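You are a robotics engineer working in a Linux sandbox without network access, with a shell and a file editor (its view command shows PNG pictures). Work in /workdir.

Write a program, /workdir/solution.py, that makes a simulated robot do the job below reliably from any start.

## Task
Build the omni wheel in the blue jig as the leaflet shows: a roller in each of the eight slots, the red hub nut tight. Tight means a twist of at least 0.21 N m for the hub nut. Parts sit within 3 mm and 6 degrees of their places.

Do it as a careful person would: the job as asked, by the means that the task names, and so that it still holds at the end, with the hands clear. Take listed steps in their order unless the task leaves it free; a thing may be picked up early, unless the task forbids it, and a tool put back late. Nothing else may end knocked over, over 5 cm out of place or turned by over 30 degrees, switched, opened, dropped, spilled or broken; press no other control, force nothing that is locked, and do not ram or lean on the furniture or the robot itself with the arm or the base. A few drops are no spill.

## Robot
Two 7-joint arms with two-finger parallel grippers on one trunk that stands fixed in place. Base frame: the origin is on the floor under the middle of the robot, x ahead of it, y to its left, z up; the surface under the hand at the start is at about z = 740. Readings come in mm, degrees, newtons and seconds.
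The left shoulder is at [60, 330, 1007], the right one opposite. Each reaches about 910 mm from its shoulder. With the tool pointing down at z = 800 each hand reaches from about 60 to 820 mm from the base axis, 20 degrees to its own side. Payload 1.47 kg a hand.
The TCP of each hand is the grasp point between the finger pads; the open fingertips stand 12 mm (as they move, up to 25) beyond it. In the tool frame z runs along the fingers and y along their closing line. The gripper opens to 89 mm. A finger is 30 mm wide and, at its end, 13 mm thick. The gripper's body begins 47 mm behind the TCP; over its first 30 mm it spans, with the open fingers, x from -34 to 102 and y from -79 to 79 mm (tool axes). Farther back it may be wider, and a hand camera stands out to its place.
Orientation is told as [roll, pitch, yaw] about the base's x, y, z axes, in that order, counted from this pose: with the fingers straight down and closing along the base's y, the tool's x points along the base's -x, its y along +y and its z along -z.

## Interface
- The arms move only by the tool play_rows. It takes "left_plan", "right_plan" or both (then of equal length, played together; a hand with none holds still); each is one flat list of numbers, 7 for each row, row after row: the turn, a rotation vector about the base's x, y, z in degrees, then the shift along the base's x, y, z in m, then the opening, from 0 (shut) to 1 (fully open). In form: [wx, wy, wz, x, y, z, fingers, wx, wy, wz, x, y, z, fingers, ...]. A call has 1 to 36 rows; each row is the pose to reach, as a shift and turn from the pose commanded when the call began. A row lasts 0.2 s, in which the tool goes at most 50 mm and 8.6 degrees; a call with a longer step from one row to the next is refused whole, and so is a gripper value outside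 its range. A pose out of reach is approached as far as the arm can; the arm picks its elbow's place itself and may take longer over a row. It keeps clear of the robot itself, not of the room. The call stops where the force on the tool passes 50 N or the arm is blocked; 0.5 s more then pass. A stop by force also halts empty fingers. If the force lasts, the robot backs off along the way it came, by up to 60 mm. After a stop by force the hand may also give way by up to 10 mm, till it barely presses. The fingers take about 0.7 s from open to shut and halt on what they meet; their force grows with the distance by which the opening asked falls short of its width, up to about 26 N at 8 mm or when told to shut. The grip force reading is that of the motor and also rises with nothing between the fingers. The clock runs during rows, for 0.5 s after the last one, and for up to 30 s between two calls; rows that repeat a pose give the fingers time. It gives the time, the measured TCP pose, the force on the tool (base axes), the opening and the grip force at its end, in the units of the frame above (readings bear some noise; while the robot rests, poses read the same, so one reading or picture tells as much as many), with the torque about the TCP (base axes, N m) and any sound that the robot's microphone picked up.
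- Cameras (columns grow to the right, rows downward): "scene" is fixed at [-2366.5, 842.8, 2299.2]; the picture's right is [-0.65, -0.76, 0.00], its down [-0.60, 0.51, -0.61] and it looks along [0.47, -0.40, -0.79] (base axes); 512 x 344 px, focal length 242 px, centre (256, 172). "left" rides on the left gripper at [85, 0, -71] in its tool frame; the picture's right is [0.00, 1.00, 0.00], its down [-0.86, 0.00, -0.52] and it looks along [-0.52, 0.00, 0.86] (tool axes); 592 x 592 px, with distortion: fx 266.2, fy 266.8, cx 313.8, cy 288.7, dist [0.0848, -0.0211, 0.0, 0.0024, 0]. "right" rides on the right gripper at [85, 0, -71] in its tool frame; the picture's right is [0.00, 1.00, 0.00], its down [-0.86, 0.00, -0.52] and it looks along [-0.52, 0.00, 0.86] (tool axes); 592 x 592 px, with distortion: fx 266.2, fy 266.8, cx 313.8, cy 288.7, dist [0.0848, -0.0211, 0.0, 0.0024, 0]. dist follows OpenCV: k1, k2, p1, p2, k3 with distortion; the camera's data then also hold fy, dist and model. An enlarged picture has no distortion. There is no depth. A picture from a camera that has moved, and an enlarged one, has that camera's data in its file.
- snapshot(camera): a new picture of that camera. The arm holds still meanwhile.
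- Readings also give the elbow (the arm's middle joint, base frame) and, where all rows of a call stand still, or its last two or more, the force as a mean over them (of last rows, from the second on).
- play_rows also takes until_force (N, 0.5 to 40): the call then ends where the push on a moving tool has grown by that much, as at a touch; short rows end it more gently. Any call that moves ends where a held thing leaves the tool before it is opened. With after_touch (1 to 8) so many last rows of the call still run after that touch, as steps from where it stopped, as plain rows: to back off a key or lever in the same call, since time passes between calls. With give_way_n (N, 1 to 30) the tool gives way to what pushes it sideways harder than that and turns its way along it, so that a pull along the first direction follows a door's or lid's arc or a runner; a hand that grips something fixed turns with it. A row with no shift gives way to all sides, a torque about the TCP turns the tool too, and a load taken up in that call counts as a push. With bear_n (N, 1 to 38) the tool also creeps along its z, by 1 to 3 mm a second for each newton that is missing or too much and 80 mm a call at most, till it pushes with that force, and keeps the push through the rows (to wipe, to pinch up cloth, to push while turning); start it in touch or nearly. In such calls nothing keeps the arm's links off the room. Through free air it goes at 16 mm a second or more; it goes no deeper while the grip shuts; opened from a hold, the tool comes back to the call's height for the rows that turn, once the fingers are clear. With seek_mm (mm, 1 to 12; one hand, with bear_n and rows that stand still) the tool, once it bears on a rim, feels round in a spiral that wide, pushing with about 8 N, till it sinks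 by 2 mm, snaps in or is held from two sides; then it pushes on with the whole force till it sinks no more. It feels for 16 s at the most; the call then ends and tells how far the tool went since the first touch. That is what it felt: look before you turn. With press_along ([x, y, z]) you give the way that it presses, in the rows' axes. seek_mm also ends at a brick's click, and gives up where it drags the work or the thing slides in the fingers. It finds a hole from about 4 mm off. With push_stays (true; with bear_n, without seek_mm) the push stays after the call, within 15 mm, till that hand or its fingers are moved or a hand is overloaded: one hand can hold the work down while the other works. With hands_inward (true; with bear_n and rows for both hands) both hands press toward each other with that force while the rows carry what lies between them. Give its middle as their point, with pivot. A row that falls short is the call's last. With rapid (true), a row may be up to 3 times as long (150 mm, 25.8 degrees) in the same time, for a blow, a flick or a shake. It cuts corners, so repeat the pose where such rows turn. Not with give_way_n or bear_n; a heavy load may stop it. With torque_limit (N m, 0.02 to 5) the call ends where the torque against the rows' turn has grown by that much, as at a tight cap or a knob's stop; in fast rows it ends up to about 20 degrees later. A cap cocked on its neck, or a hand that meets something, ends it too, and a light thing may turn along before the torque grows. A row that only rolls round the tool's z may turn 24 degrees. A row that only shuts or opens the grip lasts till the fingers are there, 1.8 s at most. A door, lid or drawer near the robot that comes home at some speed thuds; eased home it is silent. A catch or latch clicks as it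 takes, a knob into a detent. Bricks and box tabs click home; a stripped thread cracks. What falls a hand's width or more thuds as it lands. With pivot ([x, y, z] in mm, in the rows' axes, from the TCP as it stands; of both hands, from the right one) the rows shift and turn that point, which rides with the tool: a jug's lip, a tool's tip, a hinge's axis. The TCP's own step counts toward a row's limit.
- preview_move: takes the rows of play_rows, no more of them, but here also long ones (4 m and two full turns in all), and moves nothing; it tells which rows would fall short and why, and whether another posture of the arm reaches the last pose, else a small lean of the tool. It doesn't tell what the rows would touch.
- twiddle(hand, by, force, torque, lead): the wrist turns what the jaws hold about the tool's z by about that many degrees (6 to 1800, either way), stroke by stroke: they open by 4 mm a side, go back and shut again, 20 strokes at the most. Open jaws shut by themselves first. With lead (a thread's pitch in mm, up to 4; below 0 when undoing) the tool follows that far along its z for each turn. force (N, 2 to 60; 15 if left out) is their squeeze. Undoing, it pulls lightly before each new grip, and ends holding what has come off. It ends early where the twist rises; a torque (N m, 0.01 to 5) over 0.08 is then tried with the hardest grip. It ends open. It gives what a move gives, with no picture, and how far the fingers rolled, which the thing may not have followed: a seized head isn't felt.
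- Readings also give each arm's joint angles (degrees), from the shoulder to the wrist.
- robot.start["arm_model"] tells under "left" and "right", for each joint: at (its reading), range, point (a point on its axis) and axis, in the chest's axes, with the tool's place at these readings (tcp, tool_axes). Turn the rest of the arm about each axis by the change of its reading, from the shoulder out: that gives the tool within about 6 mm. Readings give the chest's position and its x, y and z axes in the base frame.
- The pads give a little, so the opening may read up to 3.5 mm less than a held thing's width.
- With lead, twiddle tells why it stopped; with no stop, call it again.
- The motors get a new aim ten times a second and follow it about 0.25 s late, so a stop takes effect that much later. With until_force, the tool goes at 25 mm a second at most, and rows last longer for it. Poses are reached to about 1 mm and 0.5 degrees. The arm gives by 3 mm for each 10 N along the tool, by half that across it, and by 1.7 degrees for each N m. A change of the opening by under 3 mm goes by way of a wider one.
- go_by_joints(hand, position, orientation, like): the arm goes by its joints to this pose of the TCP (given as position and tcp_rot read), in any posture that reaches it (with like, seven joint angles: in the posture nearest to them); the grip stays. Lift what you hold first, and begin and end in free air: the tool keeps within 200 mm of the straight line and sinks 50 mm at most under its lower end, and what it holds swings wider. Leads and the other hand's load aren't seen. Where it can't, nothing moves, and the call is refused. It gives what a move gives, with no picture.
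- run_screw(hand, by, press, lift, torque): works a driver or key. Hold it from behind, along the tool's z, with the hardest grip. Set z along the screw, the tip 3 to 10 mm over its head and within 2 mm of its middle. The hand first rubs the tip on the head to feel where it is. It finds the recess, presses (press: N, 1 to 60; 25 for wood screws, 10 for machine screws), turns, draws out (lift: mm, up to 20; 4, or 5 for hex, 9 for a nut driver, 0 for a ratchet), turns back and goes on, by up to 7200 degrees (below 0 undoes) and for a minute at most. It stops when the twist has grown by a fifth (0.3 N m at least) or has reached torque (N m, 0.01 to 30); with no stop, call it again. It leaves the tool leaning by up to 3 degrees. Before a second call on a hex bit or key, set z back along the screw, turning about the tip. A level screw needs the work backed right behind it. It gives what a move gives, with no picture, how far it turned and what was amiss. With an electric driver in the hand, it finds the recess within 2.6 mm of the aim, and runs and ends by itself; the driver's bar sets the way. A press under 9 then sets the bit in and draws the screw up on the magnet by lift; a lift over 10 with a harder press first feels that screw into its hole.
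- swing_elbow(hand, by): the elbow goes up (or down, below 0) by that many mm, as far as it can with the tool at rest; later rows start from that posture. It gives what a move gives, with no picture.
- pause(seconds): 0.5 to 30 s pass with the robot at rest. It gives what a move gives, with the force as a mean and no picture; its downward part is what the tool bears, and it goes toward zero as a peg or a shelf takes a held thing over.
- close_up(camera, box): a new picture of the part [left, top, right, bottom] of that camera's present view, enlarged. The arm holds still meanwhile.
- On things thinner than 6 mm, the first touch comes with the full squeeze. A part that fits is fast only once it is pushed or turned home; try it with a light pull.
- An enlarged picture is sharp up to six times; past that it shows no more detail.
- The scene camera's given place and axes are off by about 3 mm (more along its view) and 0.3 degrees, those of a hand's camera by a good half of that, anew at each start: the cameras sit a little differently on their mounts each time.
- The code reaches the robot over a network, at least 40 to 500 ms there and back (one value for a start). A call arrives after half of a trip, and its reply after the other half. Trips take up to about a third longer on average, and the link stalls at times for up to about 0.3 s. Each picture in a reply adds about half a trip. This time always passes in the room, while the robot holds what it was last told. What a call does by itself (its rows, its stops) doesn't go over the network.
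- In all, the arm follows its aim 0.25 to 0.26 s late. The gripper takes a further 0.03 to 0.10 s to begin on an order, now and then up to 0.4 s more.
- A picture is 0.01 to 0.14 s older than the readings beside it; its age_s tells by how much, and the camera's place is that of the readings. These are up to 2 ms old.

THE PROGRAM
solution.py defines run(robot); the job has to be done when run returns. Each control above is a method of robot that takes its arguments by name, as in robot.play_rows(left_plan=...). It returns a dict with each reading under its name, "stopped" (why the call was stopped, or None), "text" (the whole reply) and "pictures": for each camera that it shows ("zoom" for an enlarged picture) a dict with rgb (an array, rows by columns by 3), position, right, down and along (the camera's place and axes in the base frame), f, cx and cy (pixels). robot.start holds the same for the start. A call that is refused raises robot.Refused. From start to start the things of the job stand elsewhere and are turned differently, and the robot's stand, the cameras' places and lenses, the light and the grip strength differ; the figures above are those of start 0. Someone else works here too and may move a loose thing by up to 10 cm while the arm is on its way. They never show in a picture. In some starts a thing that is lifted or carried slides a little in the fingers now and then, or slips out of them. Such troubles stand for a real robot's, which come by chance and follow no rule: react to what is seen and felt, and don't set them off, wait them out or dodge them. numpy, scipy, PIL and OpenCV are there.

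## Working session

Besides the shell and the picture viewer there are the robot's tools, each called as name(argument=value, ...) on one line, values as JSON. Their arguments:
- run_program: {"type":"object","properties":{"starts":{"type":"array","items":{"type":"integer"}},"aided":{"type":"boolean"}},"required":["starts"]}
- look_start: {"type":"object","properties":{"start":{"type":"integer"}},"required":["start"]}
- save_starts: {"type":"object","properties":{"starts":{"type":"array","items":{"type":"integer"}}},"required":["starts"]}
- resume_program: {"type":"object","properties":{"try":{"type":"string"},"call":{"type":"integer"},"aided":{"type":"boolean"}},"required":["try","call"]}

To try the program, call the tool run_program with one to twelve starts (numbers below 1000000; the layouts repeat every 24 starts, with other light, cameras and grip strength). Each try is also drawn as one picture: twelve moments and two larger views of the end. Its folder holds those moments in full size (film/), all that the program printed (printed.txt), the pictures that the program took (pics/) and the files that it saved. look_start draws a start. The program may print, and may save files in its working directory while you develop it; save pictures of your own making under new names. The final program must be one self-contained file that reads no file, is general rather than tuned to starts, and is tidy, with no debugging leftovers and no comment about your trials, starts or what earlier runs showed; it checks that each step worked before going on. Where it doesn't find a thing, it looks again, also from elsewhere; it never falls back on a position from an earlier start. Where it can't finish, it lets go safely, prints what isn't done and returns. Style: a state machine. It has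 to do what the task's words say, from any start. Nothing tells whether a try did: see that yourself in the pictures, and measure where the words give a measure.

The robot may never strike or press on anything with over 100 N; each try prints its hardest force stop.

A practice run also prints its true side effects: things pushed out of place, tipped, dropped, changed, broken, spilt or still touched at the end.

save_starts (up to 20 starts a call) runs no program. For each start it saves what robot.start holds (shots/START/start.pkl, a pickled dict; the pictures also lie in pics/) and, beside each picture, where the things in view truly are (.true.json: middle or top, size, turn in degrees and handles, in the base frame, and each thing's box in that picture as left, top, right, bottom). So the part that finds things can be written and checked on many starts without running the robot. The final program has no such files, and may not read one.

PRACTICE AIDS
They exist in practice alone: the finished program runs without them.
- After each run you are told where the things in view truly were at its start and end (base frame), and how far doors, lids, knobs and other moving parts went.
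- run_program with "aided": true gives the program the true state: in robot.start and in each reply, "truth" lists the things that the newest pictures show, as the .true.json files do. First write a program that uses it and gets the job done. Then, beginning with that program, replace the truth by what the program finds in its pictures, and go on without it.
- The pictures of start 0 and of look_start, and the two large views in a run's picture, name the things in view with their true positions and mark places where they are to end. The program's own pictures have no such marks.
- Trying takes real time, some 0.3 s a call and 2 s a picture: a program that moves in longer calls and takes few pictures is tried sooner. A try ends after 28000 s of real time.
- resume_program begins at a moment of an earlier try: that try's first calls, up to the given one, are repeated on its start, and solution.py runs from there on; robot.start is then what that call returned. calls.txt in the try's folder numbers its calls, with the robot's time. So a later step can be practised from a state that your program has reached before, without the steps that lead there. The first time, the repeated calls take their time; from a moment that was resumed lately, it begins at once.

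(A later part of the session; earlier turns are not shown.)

```bash
cd /workdir; ls dev; wc -l dev/p*.py; cat dev/mk.sh; cat dev/p1_geometry.py
```

```text
base.py
dbg.py
ed.py
ev.sh
geo.py
layouts.pkl
lg.sh
mk.sh
mont.py
p1_geometry.py
p2_vision.py
p3_find.py
p4_hand.py
p5_bench.py
p6_job.py
t.py
  370 dev/p1_geometry.py
  218 dev/p2_vision.py
  157 dev/p3_find.py
  352 dev/p4_hand.py
  343 dev/p5_bench.py
  532 dev/p6_job.py
 1972 total
#!/bin/bash
cd /workdir; cat dev/p[1-6]*.py dev/dbg.py "$@" > solution.py; python -c "import ast;ast.parse(open('/workdir/solution.py').read())"
"""Builds the omni wheel in its jig: lower plate, eight rollers, upper plate, hub nut.

Lengths are in mm and angles in degrees. A pose is [x, y, z, roll, pitch, yaw] in the base
frame. A hand's own frame equals the base frame when its fingers point straight down: the
camera then sits towards -x and the fingers close along y.
"""
import enum
import functools
import itertools
import typing

import cv2
import numpy as np
from scipy.ndimage import gaussian_filter1d, maximum_filter, maximum_filter1d, uniform_filter1d
from scipy.spatial.transform import Rotation

TABLE = 740.0

JIG_TOP, JIG_HALF, POCKET_HALF, BOARD_TOP, BOARD_HALF = 34.0, 19.0, 12.54, 8.0, 62.0
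PLATE_R, SLOT_HALF, SLOT_ROOT = 49.85, 6.0, 26.85
AXLE_R, AXLE_DROP, NOTCH_HALF, NOTCH_END = 42.0, 2.0, 2.44, 11.3
FOOT, LOWER_TOP, STUD_TOP = 11.3, 23.0, 52.0
UPPER_TOP, HUB_TOP, HUB_R, HUB_BORE = 6.0, 16.0, 15.5, 8.3
NUT_TOP, NUT_R, NUT_BORE = 13.0, 15.4, 6.4
TYRE_RING, TYRE_TUBE, DRUM_R, DRUM_HALF, PIN_R, PIN_HALF = 10.85, 3.0, 10.9, 5.0, 1.6, 10.5
RACK_HALF, RACK_SIDE, RACK_BASE = 92.0, 26.0, 5.0
RAIL_IN, RAIL_OUT, RAIL_TOP, RACK_AXLE = 6.1, 11.8, 22.8, 21.0
RACK_SEATS = (-66.0, -22.0, 22.0, 66.0)
LEAFLET_HALF, LEAFLET_DEPTH, LEAFLET_TOP = 210.0, 193.0, 265.0


# ---------------------------------------------------------------- poses

def pose(x=0.0, y=0.0, z=0.0, roll=0.0, pitch=0.0, yaw=0.0):
    return np.array([x, y, z, roll, pitch, yaw], float)


def axes_of(p):
    """The rotation matrix of a pose."""
    a = np.radians(p[3:6])
    (cr, cp, cy), (sr, sp, sy) = np.cos(a), np.sin(a)
    return np.array([[cy * cp, cy * sp * sr - sy * cr, cy * sp * cr + sy * sr],
                     [sy * cp, sy * sp * sr + cy * cr, sy * sp * cr - cy * sr],
                     [-sp, cp * sr, cp * cr]])


def pose_of(position, axes):
    angles = [np.arctan2(axes[2, 1], axes[2, 2]), -np.arcsin(np.clip(axes[2, 0], -1, 1)),
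              np.arctan2(axes[1, 0], axes[0, 0])]
    return np.r_[position, np.degrees(angles)]


def to_base(p, points):
    return np.asarray(points, float) @ axes_of(p).T + p[:3]


def to_local(p, points):
    return (np.asarray(points, float) - p[:3]) @ axes_of(p)


def compose(a, b):
    return pose_of(to_base(a, b[:3]), axes_of(a) @ axes_of(b))


def inverse(p):
    return pose_of(to_local(p, np.zeros(3)), axes_of(p).T)


def raised(p, height):
    return p + pose(z=height)


def wrap(angle, period=360.0):
    return (angle + period / 2) % period - period / 2


def heading(angle):
    return np.array([np.cos(np.radians(angle)), np.sin(np.radians(angle)), 0.0])


def unit(vectors):
    return vectors / np.maximum(np.linalg.norm(vectors, axis=-1, keepdims=True), 1e-9)


def apart(a, b):
    """The distance of two places, seen from above."""
    return float(np.hypot(a[0] - b[0], a[1] - b[1]))


def tilt_of(p):
    return float(np.degrees(np.arccos(np.clip(axes_of(p)[2, 2], -1, 1))))


def turned(p, yaws):
    return [p + pose(yaw=yaw) for yaw in yaws]


def tipped_to(direction):
    """The least rotation that brings the vertical into a direction."""
    turn = np.cross([0, 0, 1], direction)
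    return Rotation.from_rotvec(unit(turn) * np.arctan2(np.linalg.norm(turn), direction[2])).as_matrix()


def directions(most, step):
    """Directions that lie about a step apart, up to an angle from the vertical."""
    return [axes_of(pose(pitch=tilt, yaw=yaw))[:, 2] for tilt in np.arange(0.0, most + 1, step)
            for yaw in np.linspace(0, 360, 1 + int(360 * np.sin(np.radians(tilt)) / step), endpoint=False)]


def lattice(*spans):
    return np.array(list(itertools.product(*spans)), float)


# ---------------------------------------------------------------- shapes of the parts

def line(a, b, step=1.5, margin=0.8):
    """Edge samples, as rows of point and tangent, along a straight edge."""
    a, b = np.array(a, float), np.array(b, float)
    length = np.linalg.norm(b - a)
    count = max(2, int((length - 2 * margin) / step) + 1)
    along = np.linspace(margin, length - margin, count)[:, None]
    return np.c_[a + along * unit(b - a), np.tile(unit(b - a), (count, 1))]


def arc(radius, z, count, start=0.0, end=360.0):
    t = np.radians(start + (np.arange(count) + 0.5) / count * (end - start))
    return np.c_[radius * np.cos(t), radius * np.sin(t), np.full(count, z),
                 -np.sin(t), np.cos(t), np.zeros(count)]


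def repeated(edges, count):
    edges = np.vstack(edges)
    turns = [axes_of(pose(yaw=360.0 * k / count)).T for k in range(count)]
    return np.vstack([np.c_[edges[:, :3] @ t, edges[:, 3:] @ t] for t in turns])


def in_drum(points, radius, low, high):
    return ((np.hypot(points[..., 0], points[..., 1]) < radius - 0.3)
            & (points[..., 2] > low + 0.3) & (points[..., 2] < high - 0.3))


def in_box(points, low, high):
    return np.all((points > np.add(low, 0.3)) & (points < np.subtract(high, 0.3)), axis=-1)


def in_spokes(points, low, high):
    radius = np.hypot(points[..., 0], points[..., 1])
    angle = wrap(np.arctan2(points[..., 1], points[..., 0]), np.pi / 4)
    in_slot = ((np.abs(radius * np.sin(angle)) < SLOT_HALF + 0.3)
               & (radius * np.cos(angle) > SLOT_ROOT - 0.3))
    return in_drum(points, PLATE_R, low, high) & ~in_slot


def spoke_edges(z, notched=False, step=2.5):
    mouth = np.sqrt(PLATE_R ** 2 - SLOT_HALF ** 2)
    gap = np.degrees(np.arcsin(SLOT_HALF / PLATE_R)) + 1
    edges = [arc(PLATE_R, z, int(25 / step), gap, 45 - gap),
             line([SLOT_ROOT, -SLOT_HALF, z], [SLOT_ROOT, SLOT_HALF, z], step)]
    near, far = AXLE_R - NOTCH_HALF, AXLE_R + NOTCH_HALF
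    side = [(SLOT_ROOT, SLOT_HALF), (mouth, SLOT_HALF)]
    if notched:
        side[1:1] = [(near, SLOT_HALF), (near, NOTCH_END), (far, NOTCH_END), (far, SLOT_HALF)]
    for sign in (1, -1):
        edges += [line([a[0], sign * a[1], z], [b[0], sign * b[1], z], step, 1.0)
                  for a, b in zip(side, side[1:])]
    return repeated(edges, 8)


class Shape:
    """What a camera can see of a thing: its edges, and its body, which hides other edges.

    The origin of an upright thing is the middle of its underside; top is the height of its main
    face. It looks the same after a turn by its period. The fingers meet it at grip_width, with
    their tips at grip_height, or across its rim at rim_width.
    """
    name = ""
    radius, top, height, period = 50.0, 0.0, 0.0, 360.0
    grip_width, grip_height, rim_width = 0.0, 0.0, 0.0

    def edges(self, eye):
        raise NotImplementedError

    def contains(self, points):
        raise NotImplementedError

    def attitudes(self):
        """The ways in which it may lie after a fall, as rotation matrices."""
        return [tipped_to(up) @ axes_of(pose(yaw=yaw))
                for up in directions(45.0, 9.0) for yaw in np.arange(0.0, self.period, 5.0)]

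    def body(self):
        across = np.linspace(-self.radius, self.radius, 20)
        points = lattice(across, across, np.arange(-14.0, self.height, 2.0) + 1)
        return points[self.contains(points)]


class Jig(Shape):
    name = "jig"
    radius, top, height, period = 27.0, JIG_TOP, JIG_TOP, 90.0

    def edges(self, eye):
        return repeated([line([h, -h, JIG_TOP], [h, h, JIG_TOP], margin=2.0)
                         for h in (JIG_HALF, POCKET_HALF)], 4)

    def contains(self, points):
        return (in_box(points, [-JIG_HALF, -JIG_HALF, 0], [JIG_HALF, JIG_HALF, JIG_TOP])
                | in_box(points, [-BOARD_HALF, -BOARD_HALF, 0], [BOARD_HALF, BOARD_HALF, BOARD_TOP]))


class LowerPlate(Shape):
    name = "lower plate"
    radius, top, height, period = PLATE_R, LOWER_TOP, STUD_TOP, 45.0
    grip_width, grip_height = 16.0, LOWER_TOP + 3.0

    def edges(self, eye):
        return np.vstack([spoke_edges(LOWER_TOP, notched=True), spoke_edges(FOOT, step=5.0)])

    def contains(self, points):
        return (in_spokes(points, FOOT, LOWER_TOP) | in_drum(points, 9.0, FOOT, LOWER_TOP + 15)
                | in_drum(points, 7.0, FOOT, STUD_TOP + 1))


class UpperPlate(Shape):
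    name = "upper plate"
    radius, top, height, period = PLATE_R, UPPER_TOP, HUB_TOP, 45.0
    grip_width, grip_height = 32.0, UPPER_TOP + 2.2

    def edges(self, eye):
        return np.vstack([spoke_edges(UPPER_TOP), spoke_edges(0.0, step=5.0),
                          arc(HUB_R, HUB_TOP, 40), arc(HUB_BORE, HUB_TOP, 32)])

    def contains(self, points):
        return in_spokes(points, 0, UPPER_TOP) | in_drum(points, HUB_R, 0, HUB_TOP)


class Nut(Shape):
    name = "hub nut"
    radius, top, height, period = NUT_R + 1, NUT_TOP, NUT_TOP, 30.0
    grip_width, grip_height, rim_width = 31.5, 2.8, 31.5

    def edges(self, eye):
        t = np.radians(np.arange(0, 360, 3.0))
        r = NUT_R + 0.55 * np.cos(12 * t)
        rim = np.c_[r * np.cos(t), r * np.sin(t), np.zeros(len(t))]
        rim = np.c_[rim, unit(np.roll(rim, -1, 0) - np.roll(rim, 1, 0))]
        return np.vstack([rim + pose(z=NUT_TOP), rim[::3] + pose(z=2.0), arc(NUT_BORE, NUT_TOP, 40)])

    def contains(self, points):
        bore = np.hypot(points[..., 0], points[..., 1]) < NUT_BORE + 0.3
        return in_drum(points, NUT_R - 0.5, 0, NUT_TOP) & ~bore

    def attitudes(self):
        return [tipped_to(up) for up in directions(96.0, 12.0)]


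class Roller(Shape):
    """The origin is its middle, and the axle runs along y."""
    name = "roller"
    radius = height = TYRE_RING + TYRE_TUBE
    period = 180.0
    grip_width, rim_width = 2 * DRUM_HALF, 2 * radius

    def edges(self, eye):
        t = np.radians(np.arange(0, 360, 6.0))
        out = np.c_[np.cos(t), np.zeros(len(t)), np.sin(t)]
        along = np.c_[-np.sin(t), np.zeros(len(t)), np.cos(t)]
        edges = [self.tyre_outline(eye)]
        for sign in (1, -1):
            edges.append(np.c_[out * DRUM_R + [0, sign * (TYRE_TUBE - 0.05), 0], along])
            edges.append(np.c_[out * (DRUM_R - 0.6) + [0, sign * DRUM_HALF, 0], along][::2])
        return np.vstack(edges)

    @staticmethod
    def tyre_outline(eye):
        """Where sight lines graze the tyre, found as the extreme of its tube's spheres."""
        sight = unit(np.asarray(eye, float))
        u = unit(np.cross(sight, [0.01, 1, 0.02]))
        t = np.radians(np.arange(0, 360, 4.0))[:, None]
        normal = np.cos(t) * u + np.sin(t) * np.cross(sight, u)
        tangent = np.cross(sight, normal)
        points = np.zeros_like(normal)
        for _ in range(3):
            grazing = np.cross(tangent, unit(eye - points))
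            grazing *= np.sign(np.sum(grazing * normal, axis=1, keepdims=True))
            points = TYRE_RING * unit(grazing * [1, 0, 1]) + TYRE_TUBE * unit(grazing)
        return np.c_[points, tangent][np.hypot(points[:, 0], points[:, 2]) > DRUM_R + 0.5]

    def contains(self, points):
        radius, side = np.hypot(points[..., 0], points[..., 2]), np.abs(points[..., 1])
        return ((np.hypot(radius - TYRE_RING, side) < TYRE_TUBE - 0.3)
                | ((radius < DRUM_R - 0.7) & (side < DRUM_HALF - 0.3))
                | ((radius < PIN_R - 0.3) & (side < PIN_HALF)))

    def attitudes(self):
        return [axes_of(roller_along(np.zeros(3), axle)) for axle in directions(90.0, 10.0)]


class Rack(Shape):
    """The rails run along x."""
    name = "rack"
    radius, top, height, period = RACK_HALF, RAIL_TOP, RAIL_TOP, 180.0

    def edges(self, eye):
        ends = [-RACK_HALF] + [s + d for s in RACK_SEATS for d in (-2.6, 2.6)] + [RACK_HALF]
        edges = [line([-RACK_HALF, RACK_SIDE, RACK_BASE], [RACK_HALF, RACK_SIDE, RACK_BASE], 4.0),
                 line([RACK_HALF, -RACK_SIDE, RACK_BASE], [RACK_HALF, RACK_SIDE, RACK_BASE], 2.0),
                 line([-RACK_HALF, RACK_SIDE, 0], [RACK_HALF, RACK_SIDE, 0], 8.0)]
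        edges += [line([x, RAIL_IN, RAIL_TOP], [x, RAIL_OUT, RAIL_TOP]) for x in ends]
        edges += [line([a, y, RAIL_TOP], [b, y, RAIL_TOP], 3.0)
                  for a, b in zip(ends[::2], ends[1::2]) for y in (RAIL_IN, RAIL_OUT)]
        return repeated(edges, 2)

    def contains(self, points):
        folded = np.abs(points) * [1, 1, 0] + points * [0, 0, 1]
        notch = (np.abs(wrap(points[..., 0] - RACK_SEATS[0], 44.0)) < 2.9) & (points[..., 2] > RACK_AXLE - 2)
        return (in_box(folded, [-1, -1, 0], [RACK_HALF, RACK_SIDE, RACK_BASE])
                | (in_box(folded, [-1, RAIL_IN, 0], [RACK_HALF, RAIL_OUT, RAIL_TOP]) & ~notch))


def finger_length(width):
    """How far the fingertips stand beyond the TCP; the fingers swing on 55 mm links."""
    return np.sqrt(55.0 ** 2 - ((width - 18.0) / 2) ** 2) - 29.7


class Fingers(Shape):
    """A hand as far as it stands in its own camera's way."""

    def __init__(self, width):
        self.width = width

    def contains(self, points):
        folded = np.abs(points) * [0, 1, 0] + points * [1, 0, 1]
        inner, tip = self.width / 2 - 0.5, -finger_length(self.width) - 1.5
        return (in_box(folded, [-17, inner, tip], [17, inner + 16, 50])
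                | in_box(folded, [-17, inner, tip + 36], [17, inner + 36, 70])
                | in_box(folded, [-36, -1, 44], [36, 56, 90]))


@functools.cache
def finger_points(width):
    """Points that fill both fingers at an opening, in the hand's frame."""
    tip, across = -finger_length(width), np.linspace(-15, 15, 11)
    one = np.vstack([lattice(across, width / 2 + np.linspace(0, 13, 5), tip + np.arange(0, 40, 6)),
                     lattice(across[::2], width / 2 + np.array([22, 29, 36]), [tip + 36])])
    return np.vstack([one, one * [1, -1, 1]])


BODY_POINTS = np.vstack([lattice(np.linspace(-34, 34, 5), np.linspace(-53, 53, 7), [47]),
                         lattice([-34, 34], [-53, 53], [120, 200]), lattice([-8, 8], [-89, -70, 70, 89], [44, 92]),
                         lattice([58], [-17, 17], [80, 125]), lattice([-55, -75, -95], [-15, 15], [64]),
                         lattice([-113], [-15, 15], [88])])

JIG, LOWER, UPPER, NUT, ROLLER, RACK = Jig(), LowerPlate(), UpperPlate(), Nut(), Roller(), Rack()


def roller_along(middle, axle):
    """The pose of a roller whose axle runs in a direction; its roll is the axle's slope."""
    x, y, z = axle if axle[2] >= 0 else -axle
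    return pose(*middle[:3], roll=np.degrees(np.arctan2(z, np.hypot(x, y))), yaw=np.degrees(np.arctan2(-x, y)))


def rack_seat(rack, index):
    return compose(rack, pose(x=RACK_SEATS[index], z=RACK_AXLE))


def wheel_seat(lower, slot):
    """The pose of a roller that rests in a slot; its x points away from the hub."""
    return compose(lower, pose(*(AXLE_R * heading(45.0 * slot))[:2], LOWER_TOP - AXLE_DROP, yaw=45.0 * slot))
```

```bash
cd /workdir; cat dev/p2_vision.py
```

```text
# ---------------------------------------------------------------- measuring in pictures

class View:
    """A picture with its camera's place, corrected by the error of the camera's mount."""

    def __init__(self, picture, eye, axes, mount, blockers):
        self.rgb = np.asarray(picture["rgb"], np.float32)
        u, _, vt = np.linalg.svd(axes)
        self.given_axes, self.given_eye = u @ vt, eye
        self.focal = np.array([picture["f"], picture.get("fy", picture["f"])])
        self.centre = np.array([picture["cx"], picture["cy"]]) - 0.5
        self.distortion = picture.get("dist")
        self.blockers = list(blockers)
        self.set_mount(mount)

    def set_mount(self, mount):
        self.eye = self.given_eye + self.given_axes @ mount[:3]
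        self.axes = self.given_axes @ axes_of(mount)

    def project(self, points):
        local = (np.asarray(points, float) - self.eye) @ self.axes
        depth = np.maximum(local[..., 2], 1e-3)
        x, y = np.clip(local[..., 0] / depth, -9, 9), np.clip(local[..., 1] / depth, -9, 9)
        if self.distortion is not None:
            k1, k2, p1, p2, k3 = self.distortion
            r2 = np.minimum(x * x + y * y, 3.0)
            gain = 1 + r2 * (k1 + r2 * (k2 + r2 * k3))
            x, y = (x * gain + 2 * p1 * x * y + p2 * (r2 + 2 * x * x),
                    y * gain + p1 * (r2 + 2 * y * y) + 2 * p2 * x * y)
        return np.stack([x, y], -1) * self.focal + self.centre

    def pixels_per_mm(self, point):
        return self.focal[0] / max((point[:3] - self.eye) @ self.axes[:, 2], 1.0)

    def in_frame(self, pixels, margin=3):
        size = np.array(self.rgb.shape[1::-1])
        return np.all((pixels > margin) & (pixels < size - 1 - margin), axis=-1)

    def sees(self, points, blockers=()):
        """Which points are in the picture with no body between them and the camera."""
        offsets = self.eye - points
        lengths = np.linalg.norm(offsets, axis=1)[:, None]
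        steps = np.c_[np.tile(np.arange(0.7, 45, 0.7), (len(points), 1)),
                      np.maximum(lengths - np.arange(40, 150, 2.0), 0.7)]
        samples = points[:, None] + steps[..., None] * (offsets / lengths)[:, None]
        free = self.in_frame(self.project(points))
        for shape, p in self.blockers + list(blockers):
            free[free] = ~shape.contains(to_local(p, samples[free])).any(axis=1)
        return free

    def colours(self, points):
        return sample(self.rgb, self.project(points))


def sample(image, pixels):
    grid = np.asarray(pixels, np.float32)
    rows = grid.reshape(-1, grid.shape[-2], 2)
    values = cv2.remap(image, rows[..., 0], rows[..., 1], cv2.INTER_LINEAR, borderMode=cv2.BORDER_REPLICATE)
    return values.reshape(grid.shape[:-1] + image.shape[2:])


def visible_edges(view, shape, p, blockers=()):
    edges = shape.edges(to_local(p, view.eye))
    return edges[view.sees(to_base(p, edges[:, :3]), [(shape, p)] + list(blockers))]


def edge_pixels(view, edges, p):
    """Where edge samples fall in the picture, and the directions across them there."""
    pixels = view.project(to_base(p, edges[:, :3]))
    along = unit(view.project(to_base(p, edges[:, :3] + 0.2 * edges[:, 3:])) - pixels)
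    return pixels, along[:, ::-1] * [1, -1]


def trace_edges(view, edges, p, reach):
    """Finds the strongest colour step near each edge sample; reach is in mm."""
    pixels, across = edge_pixels(view, edges, p)
    reach = max(1.5, reach * view.pixels_per_mm(p))
    steps = np.arange(-np.ceil(reach) - 2, np.ceil(reach) + 2.1, 0.5)
    grid = pixels[:, None] + steps[None, :, None] * across[:, None]
    along = (across[:, ::-1] * [-1, 1])[:, None]
    profile = np.mean([sample(view.rgb, grid + k * along) for k in (-1.5, 0, 1.5)], axis=0)
    slope = np.linalg.norm(gaussian_filter1d(profile, 1.6, axis=1, order=1), axis=2)
    slope /= gaussian_filter1d(profile.mean(axis=2), 3.0, axis=1) + 25
    peaks = (slope >= np.roll(slope, 1, 1)) & (slope >= np.roll(slope, -1, 1)) & (np.abs(steps) <= reach)
    merit = peaks * np.sqrt(slope) * np.exp(-(steps / reach) ** 2)
    rows, best = np.arange(len(edges)), np.clip(merit.argmax(axis=1), 1, len(steps) - 2)
    before, peak, after = (slope[rows, best + k] for k in (-1, 0, 1))
    shift = steps[best] + 0.25 * np.clip((before - after) / np.minimum(before - 2 * peak + after, -1e-9), -1, 1)
    weight = np.clip(peak / 0.02 - 0.4, 0, 1) * (merit.max(axis=1) > 0)
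    return pixels + shift[:, None] * across, across, weight


def edge_misses(view, edges, p, traced):
    """The distances, in mm, of edge samples from the colour steps traced for them."""
    pixels, across, _ = traced
    gaps = view.project(to_base(p, edges[:, :3])) - pixels
    return np.sum(gaps * across, axis=1) / view.pixels_per_mm(p)


def solve(misses, weights, values, prior, spread, scale):
    """Robust least squares: small misses, with the values held near the prior by its spread."""
    spread = np.maximum(spread, 1e-4)
    for _ in range(4):
        miss = misses(values)
        slopes = np.array([(misses(values + 0.01 * e) - miss) / 0.01 for e in np.eye(len(values))]).T
        weight = weights / (1 + (miss / scale) ** 2) / 0.4 ** 2
        values = values - np.linalg.solve((slopes.T * weight) @ slopes + np.diag(spread ** -2.0),
                                          (slopes.T * weight) @ miss + (values - prior) / spread ** 2)
    return values


def fit(view, shape, guess, spread, blockers=(), reaches=(1.6, 1.0, 0.6)):
    """Fits a shape's edges to the picture. Returns its pose and the share of edges that match."""
    p = np.array(guess, float)
    for reach in reaches:
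        edges = visible_edges(view, shape, p, blockers)
        if len(edges) < 12:
            return p, 0.0
        traced = trace_edges(view, edges, p, reach)
        p = solve(lambda q: edge_misses(view, edges, q, traced), traced[2], p, guess, np.array(spread), reach / 3)
    near = np.abs(edge_misses(view, edges, p, traced)) < max(0.25, 0.6 / view.pixels_per_mm(p))
    return p, float(np.mean(near * traced[2]))


def search(view, shape, guesses, shifts, blockers=(), blur=0.5):
    """The pose, among all guesses moved by all shifts, with the best edges."""
    sigma = max(0.7, blur * view.pixels_per_mm(guesses[0]))
    smooth = cv2.GaussianBlur(view.rgb, (0, 0), sigma)
    smooth = np.log(smooth + 25)
    gx, gy = np.gradient(smooth, axis=1), np.gradient(smooth, axis=0)
    tensor = np.dstack([(gx * gx).sum(2), (gx * gy).sum(2), (gy * gy).sum(2)]) * np.float32(sigma ** 2)
    best, best_score = guesses[0], -1.0
    for p in guesses:
        edges = visible_edges(view, shape, p, blockers)
        if len(edges) < 12:
            continue
        edges = edges[::1 + len(edges) // 250]
        nx, ny = edge_pixels(view, edges, p)[1].T
        found = sample(tensor, view.project(to_base(p, edges[:, :3])[None] + shifts[:, None]))
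        across = found[..., 0] * nx * nx + 2 * found[..., 1] * nx * ny + found[..., 2] * ny * ny
        strength = np.sqrt(np.maximum(2 * across - found[..., 0] - found[..., 2], 0))
        scores = np.mean(strength / (strength + 0.12), axis=1)
        if scores.max() > best_score:
            best, best_score = p + pose(*shifts[scores.argmax()]), scores.max()
    return best


def grid_of(reach, step, first=(1, 0, 0), second=(0, 1, 0)):
    """Shifts that cover a square in the plane of two directions."""
    t = np.arange(-round(reach / step), round(reach / step) + 1) * step
    return (t[:, None, None] * np.array(first, float) + t[None, :, None] * np.array(second, float)).reshape(-1, 3)


def edge_field(view, points, step):
    """The edges seen on a grid of points, as vectors whose angle is twice that of the edge's normal."""
    pixels = view.project(points)
    smooth = cv2.GaussianBlur(view.rgb, (0, 0), max(0.5, 0.5 * step * view.pixels_per_mm(points.mean(axis=(0, 1)))))
    ga, gb = np.gradient(cv2.GaussianBlur(np.log(sample(smooth, pixels) + 25), (0, 0), 0.8), axis=(0, 1))
    field = np.dstack([(ga * ga - gb * gb).sum(2), 2 * (ga * gb).sum(2)]) * view.in_frame(pixels)[..., None]
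    size = np.sqrt(np.linalg.norm(field, axis=2, keepdims=True)) + 1e-6
    return np.float32(field / size / (size + 0.05))


def edge_template(eye, shape, p, centre, across, step):
    """The edges of a thing, drawn like an edge field on a plane through a centre."""
    edges = shape.edges(to_local(p, eye))
    rays = unit(to_local(p, eye) - edges[:, :3])
    edges = edges[~shape.contains(edges[:, None, :3] + np.arange(1.0, 45, 1.5)[:, None] * rays[:, None]).any(axis=1)]
    rays = to_base(p, [edges[:, :3], edges[:, :3] + edges[:, 3:]]) - eye
    spots, ahead = rays @ across.T * ((centre - eye) @ (centre - eye) / (rays @ (centre - eye)))[..., None] / step
    a, b = unit(ahead - spots).T
    half = int(1.3 * shape.radius / step)
    template = np.zeros((2 * half + 1, 2 * half + 1, 2), np.float32)
    np.add.at(template, tuple(np.clip(np.rint(spots).astype(int) + half, 0, 2 * half).T), np.c_[b * b - a * a, -2 * a * b])
    return template / len(edges)


def locate(view, shape, place, reach):
    """Looks near a sight line for a part that may lie in any way. Yields poses, the likeliest first."""
    step = 0.3 + shape.radius / 40
    sight = unit(place[:3] - view.eye)
    across = tipped_to(-sight)[:, :2].T
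    near, far = (TABLE + np.array([85.0, 4.0]) - view.eye[2]) / sight[2]
    count = 2 + int(np.log(far / near) * shape.radius / step / 1.3)
    centres = view.eye + np.geomspace(near, far, count)[:, None] * sight
    shifts = grid_of(reach + 1.3 * shape.radius, step, *across)
    shifts = shifts.reshape(2 * [int(np.sqrt(len(shifts)))] + [3])
    fields = [edge_field(view, centre + shifts, step) for centre in centres]
    middle, found = np.array([0, 0, 0.75 * shape.top]), []
    for axes in shape.attitudes():
        p = pose_of(centres[-2] - axes @ middle, axes)
        template = edge_template(view.eye, shape, p, centres[-2], across, step)
        scores = np.array([cv2.matchTemplate(field, template, cv2.TM_CCORR) for field in fields])
        depth, row, column = np.unravel_index(scores.argmax(), scores.shape)
        spot = centres[depth] + shifts[row + len(template) // 2, column + len(template) // 2]
        axes = Rotation.from_rotvec(np.cross(sight, unit(spot - view.eye))).as_matrix() @ axes
        found.append((scores.max(), pose_of(spot - axes @ middle, axes)))
    return [p for _, p in sorted(found, key=lambda f: -f[0])]


def fit_mount(sightings, shape, guess, spread):
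    """Fits a thing's pose and the error of the camera's mount to its poses as seen in several views."""
    data = []
    for view, p in sightings:
        edges = visible_edges(view, shape, p)
        data.append((view, edges, trace_edges(view, edges, p, 0.6)))

    def misses(values):
        for seen, _, _ in data:
            seen.set_mount(values[6:])
        return np.concatenate([edge_misses(seen, e, values[:6], traced) for seen, e, traced in data])

    weights = np.concatenate([traced[2] for _, _, traced in data])
    values = prior = np.r_[guess, np.zeros(6)]
    for scale in (5.0, 1.0, 0.3):
        values = solve(misses, weights, values, prior, np.r_[spread, 2.0, 2.0, 3.0, 0.25, 0.25, 0.25], scale)
    return values[:6], values[6:], float(np.mean(weights * (np.abs(misses(values)) < 0.4)))
```

```bash
cd /workdir; cat dev/p3_find.py
```

```text
# ---------------------------------------------------------------- finding things on the bench

class BenchMap:
    """A picture redrawn as seen from above, at a height over the table; rows run along x."""
    STEP = 2.0
    X, Y = np.arange(470.0, 1010.0, STEP), np.arange(-720.0, 720.0, STEP)
    GRID = np.stack(np.meshgrid(X, Y, [0.0], indexing="ij"), -1)[:, :, 0]

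    def __init__(self, view, height):
        self.view, self.z = view, TABLE + height
        self.points = self.GRID + [0, 0, self.z]
        coarse = self.points[2::5, 2::5]
        seen = view.sees(coarse.reshape(-1, 3)).reshape(coarse.shape[:2]).astype(np.uint8)
        self.valid = cv2.resize(cv2.erode(seen, np.ones((2, 2))), self.points.shape[1::-1],
                                interpolation=cv2.INTER_NEAREST) > 0
        self.rgb = view.colours(self.points) + 4
        bench = self.rgb[self.valid & (self.points[..., 0] > 500) & (self.points[..., 0] < 860)]
        if len(bench) < 50:
            bench = self.rgb.reshape(-1, 3)
        brightness = bench.sum(axis=1)
        self.white = np.median(bench[brightness >= np.median(brightness)], axis=0)
        self.warm, self.red, self.light = tints(self.rgb, self.white)

    @classmethod
    def cells(cls, points):
        """The rows and columns under points."""
        steps = np.rint((np.asarray(points)[..., :2] - [cls.X[0], cls.Y[0]]) / cls.STEP).astype(int)
        return np.clip(steps[..., 0], 0, len(cls.X) - 1), np.clip(steps[..., 1], 0, len(cls.Y) - 1)

    @classmethod
    def window(cls, centre, half):
        """The rows and columns round a place."""
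        (top, bottom), (left, right) = cls.cells([centre[:2] - half, centre[:2] + half])
        return slice(top, bottom + 1), slice(left, right + 1)

    def place(self, row, column, height):
        """Where the sight line through a cell is at a height over the table."""
        sight = np.array([self.X[0] + row * self.STEP, self.Y[0] + column * self.STEP, self.z]) - self.view.eye
        return self.view.eye + sight * (TABLE + height - self.view.eye[2]) / sight[2]

    def on_table(self, row, column, height, yaw=0.0):
        return pose(*self.place(row, column, height)[:2], TABLE, yaw=yaw)

    def kernel_grid(self, half):
        t = np.arange(-int(half / self.STEP), int(half / self.STEP) + 1) * self.STEP
        return np.meshgrid(t, t, indexing="ij")

    def peaks(self, score, least, spacing):
        """The cells with the highest scores, best first and well apart."""
        score = np.where(self.valid, score, 0).astype(np.float32)
        found = []
        while score.max() > least and len(found) < 30:
            row, column = np.unravel_index(score.argmax(), score.shape)
            found.append((row, column))
            cv2.circle(score, (int(column), int(row)), int(spacing / self.STEP), 0, -1)
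        return found

    def blobs(self, mask, smallest, largest):
        mask = cv2.morphologyEx((mask & self.valid).astype(np.uint8), cv2.MORPH_CLOSE, np.ones((3, 3)))
        _, _, stats, centres = cv2.connectedComponentsWithStats(mask)
        return [centre[::-1] for area, centre in zip(stats[1:, 4] * self.STEP ** 2, centres[1:])
                if smallest < area < largest]

    def jigs(self):
        return [self.on_table(*cell, 24.0) for cell in self.blobs(self.warm < -0.5, 900, 4200)]

    def nuts(self):
        mask = (self.red > 0.6) & (self.warm < 1.45 * self.red)
        return [self.on_table(*cell, NUT_TOP / 2) for cell in self.blobs(mask, 150, 1700)]

    def plates(self, shape):
        """Tan discs with something else around them."""
        radius = np.hypot(*self.kernel_grid(64))
        inside, around = radius < PLATE_R - 3, (radius > PLATE_R + 5) & (radius < PLATE_R + 14)
        tan = (np.clip((self.warm - 0.12) / 0.15, 0, 1) * self.valid).astype(np.float32)
        score = cv2.filter2D(tan, -1, inside / inside.sum() - around / around.sum())
        return [self.on_table(*cell, shape.top - 4) for cell in self.peaks(score, 0.42, 70)]

    def racks(self):
        x, y = self.kernel_grid(112)
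        wood = (np.clip((self.warm - 0.25) / 0.25, 0, 1) * self.valid).astype(np.float32)
        yaws, scores = np.arange(-180.0, 0.0, 3.0), []
        for yaw in yaws:
            c, s, _ = heading(yaw)
            along, across = np.abs(c * x + s * y), np.abs(c * y - s * x)
            inside = (along < RACK_HALF) & (across < RACK_SIDE)
            around = (along < RACK_HALF + 14) & (across < RACK_SIDE + 12) & ~inside
            scores.append(cv2.filter2D(wood, -1, inside / inside.sum() - around / around.sum()))
        best = np.argmax(scores, axis=0)
        return [self.on_table(*cell, 8.0, yaws[best[cell]]) for cell in self.peaks(np.max(scores, axis=0), 0.42, 60)]

    def rollers(self):
        """Small dark patches without colour, as of a tyre."""
        dark = (self.light < 0.5) & (np.abs(self.warm) < 0.3) & self.valid
        _, patches, stats, _ = cv2.connectedComponentsWithStats(dark.astype(np.uint8))
        dark &= (stats[:, 4] * self.STEP ** 2 < 1200)[patches]
        disc = np.hypot(*self.kernel_grid(16)) < 16
        score = cv2.filter2D(np.float32(dark), -1, disc / disc.sum())
        return [self.on_table(*cell, 12.0) for cell in self.peaks(score, 0.05, 28)]

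    def candidates(self, shape):
        finders = {JIG: self.jigs, NUT: self.nuts, RACK: self.racks, ROLLER: self.rollers}
        return finders[shape]() if shape in finders else self.plates(shape)

    def thin_lines(self):
        """How much each cell looks like part of a dark line along y between pale grounds."""
        sides = np.minimum(np.roll(self.light, 3, 0), np.roll(self.light, -3, 0))
        pale = (np.abs(np.roll(self.warm, 3, 0)) < 0.25) & (np.abs(np.roll(self.warm, -3, 0)) < 0.4)
        return np.clip((sides / self.light - 1.03) / 0.12, 0, 1) * (pale & (sides > 0.45) & self.valid)

    def bare(self):
        """Which cells show nothing but the table."""
        steep = cv2.morphologyEx(self.light, cv2.MORPH_GRADIENT, np.ones((3, 3))) > 0.16 * self.light
        return self.valid & (np.abs(self.warm) < 0.2) & (self.light > 0.4) & ~steep


def tints(rgb, white):
    """Warmth, redness and lightness of colours, measured against the table's white."""
    red, green, blue = np.moveaxis(np.log(rgb / white), -1, 0)
    return red - blue, red - green, rgb.sum(axis=-1) / white.sum()


def find_leaflet(maps):
    """The pose of the leaflet's front foot, with x pointing into the card; None if unseen."""
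    step, xs, ys = BenchMap.STEP, BenchMap.X, BenchMap.Y
    lines = maximum_filter1d(np.max([m.thin_lines() for m in maps], axis=0), 2, axis=0).astype(np.float32)
    found = []
    for yaw in np.arange(-35.0, 35.1, 0.5):
        slope = -np.tan(np.radians(yaw))
        rows, columns = np.meshgrid(np.arange(-150, len(xs) + 150), np.arange(len(ys)), indexing="ij")
        sheared = cv2.remap(lines, columns.astype(np.float32), (rows + slope * ys / step).astype(np.float32),
                            cv2.INTER_LINEAR)
        score = uniform_filter1d(sheared, int(2 * LEAFLET_HALF * heading(yaw)[0] / step), axis=1, mode="constant")
        for row in np.nonzero(score.max(axis=1) > 0.35)[0]:
            y = ys[score[row] >= score[row].max() - 0.01].mean()
            found.append((score[row].max(), xs[0] + rows[row, 0] * step + slope * y, y, yaw))
    found = [f for f in found if f[1] > 720]
    if not found:
        return None
    best = max(found)
    _, x, y, yaw = min((f for f in found if f[0] > 0.8 * best[0] and abs(f[3] - best[3]) < 1), key=lambda f: f[1])
    return pose(x, y, TABLE, yaw=yaw)


def tyre_darkness(view, roller, white, blockers=()):
    """The share of a roller's visible tread that is as dark and grey as rubber."""
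    t = np.radians(np.arange(0, 360, 8.0))
    out = np.c_[np.cos(t), np.zeros(len(t)), np.sin(t)]
    tread = out * (TYRE_RING + TYRE_TUBE)
    tread = to_base(roller, tread[np.sum(out * unit(to_local(roller, view.eye) - tread), axis=1) > 0.25])
    tread = tread[view.sees(tread, blockers)] if len(tread) else tread
    if len(tread) < 3:
        return 0.0
    warm, _, light = tints(view.colours(tread) + 4, white)
    return float(np.mean((np.abs(warm) < 0.3) & (light < 0.62)))
```

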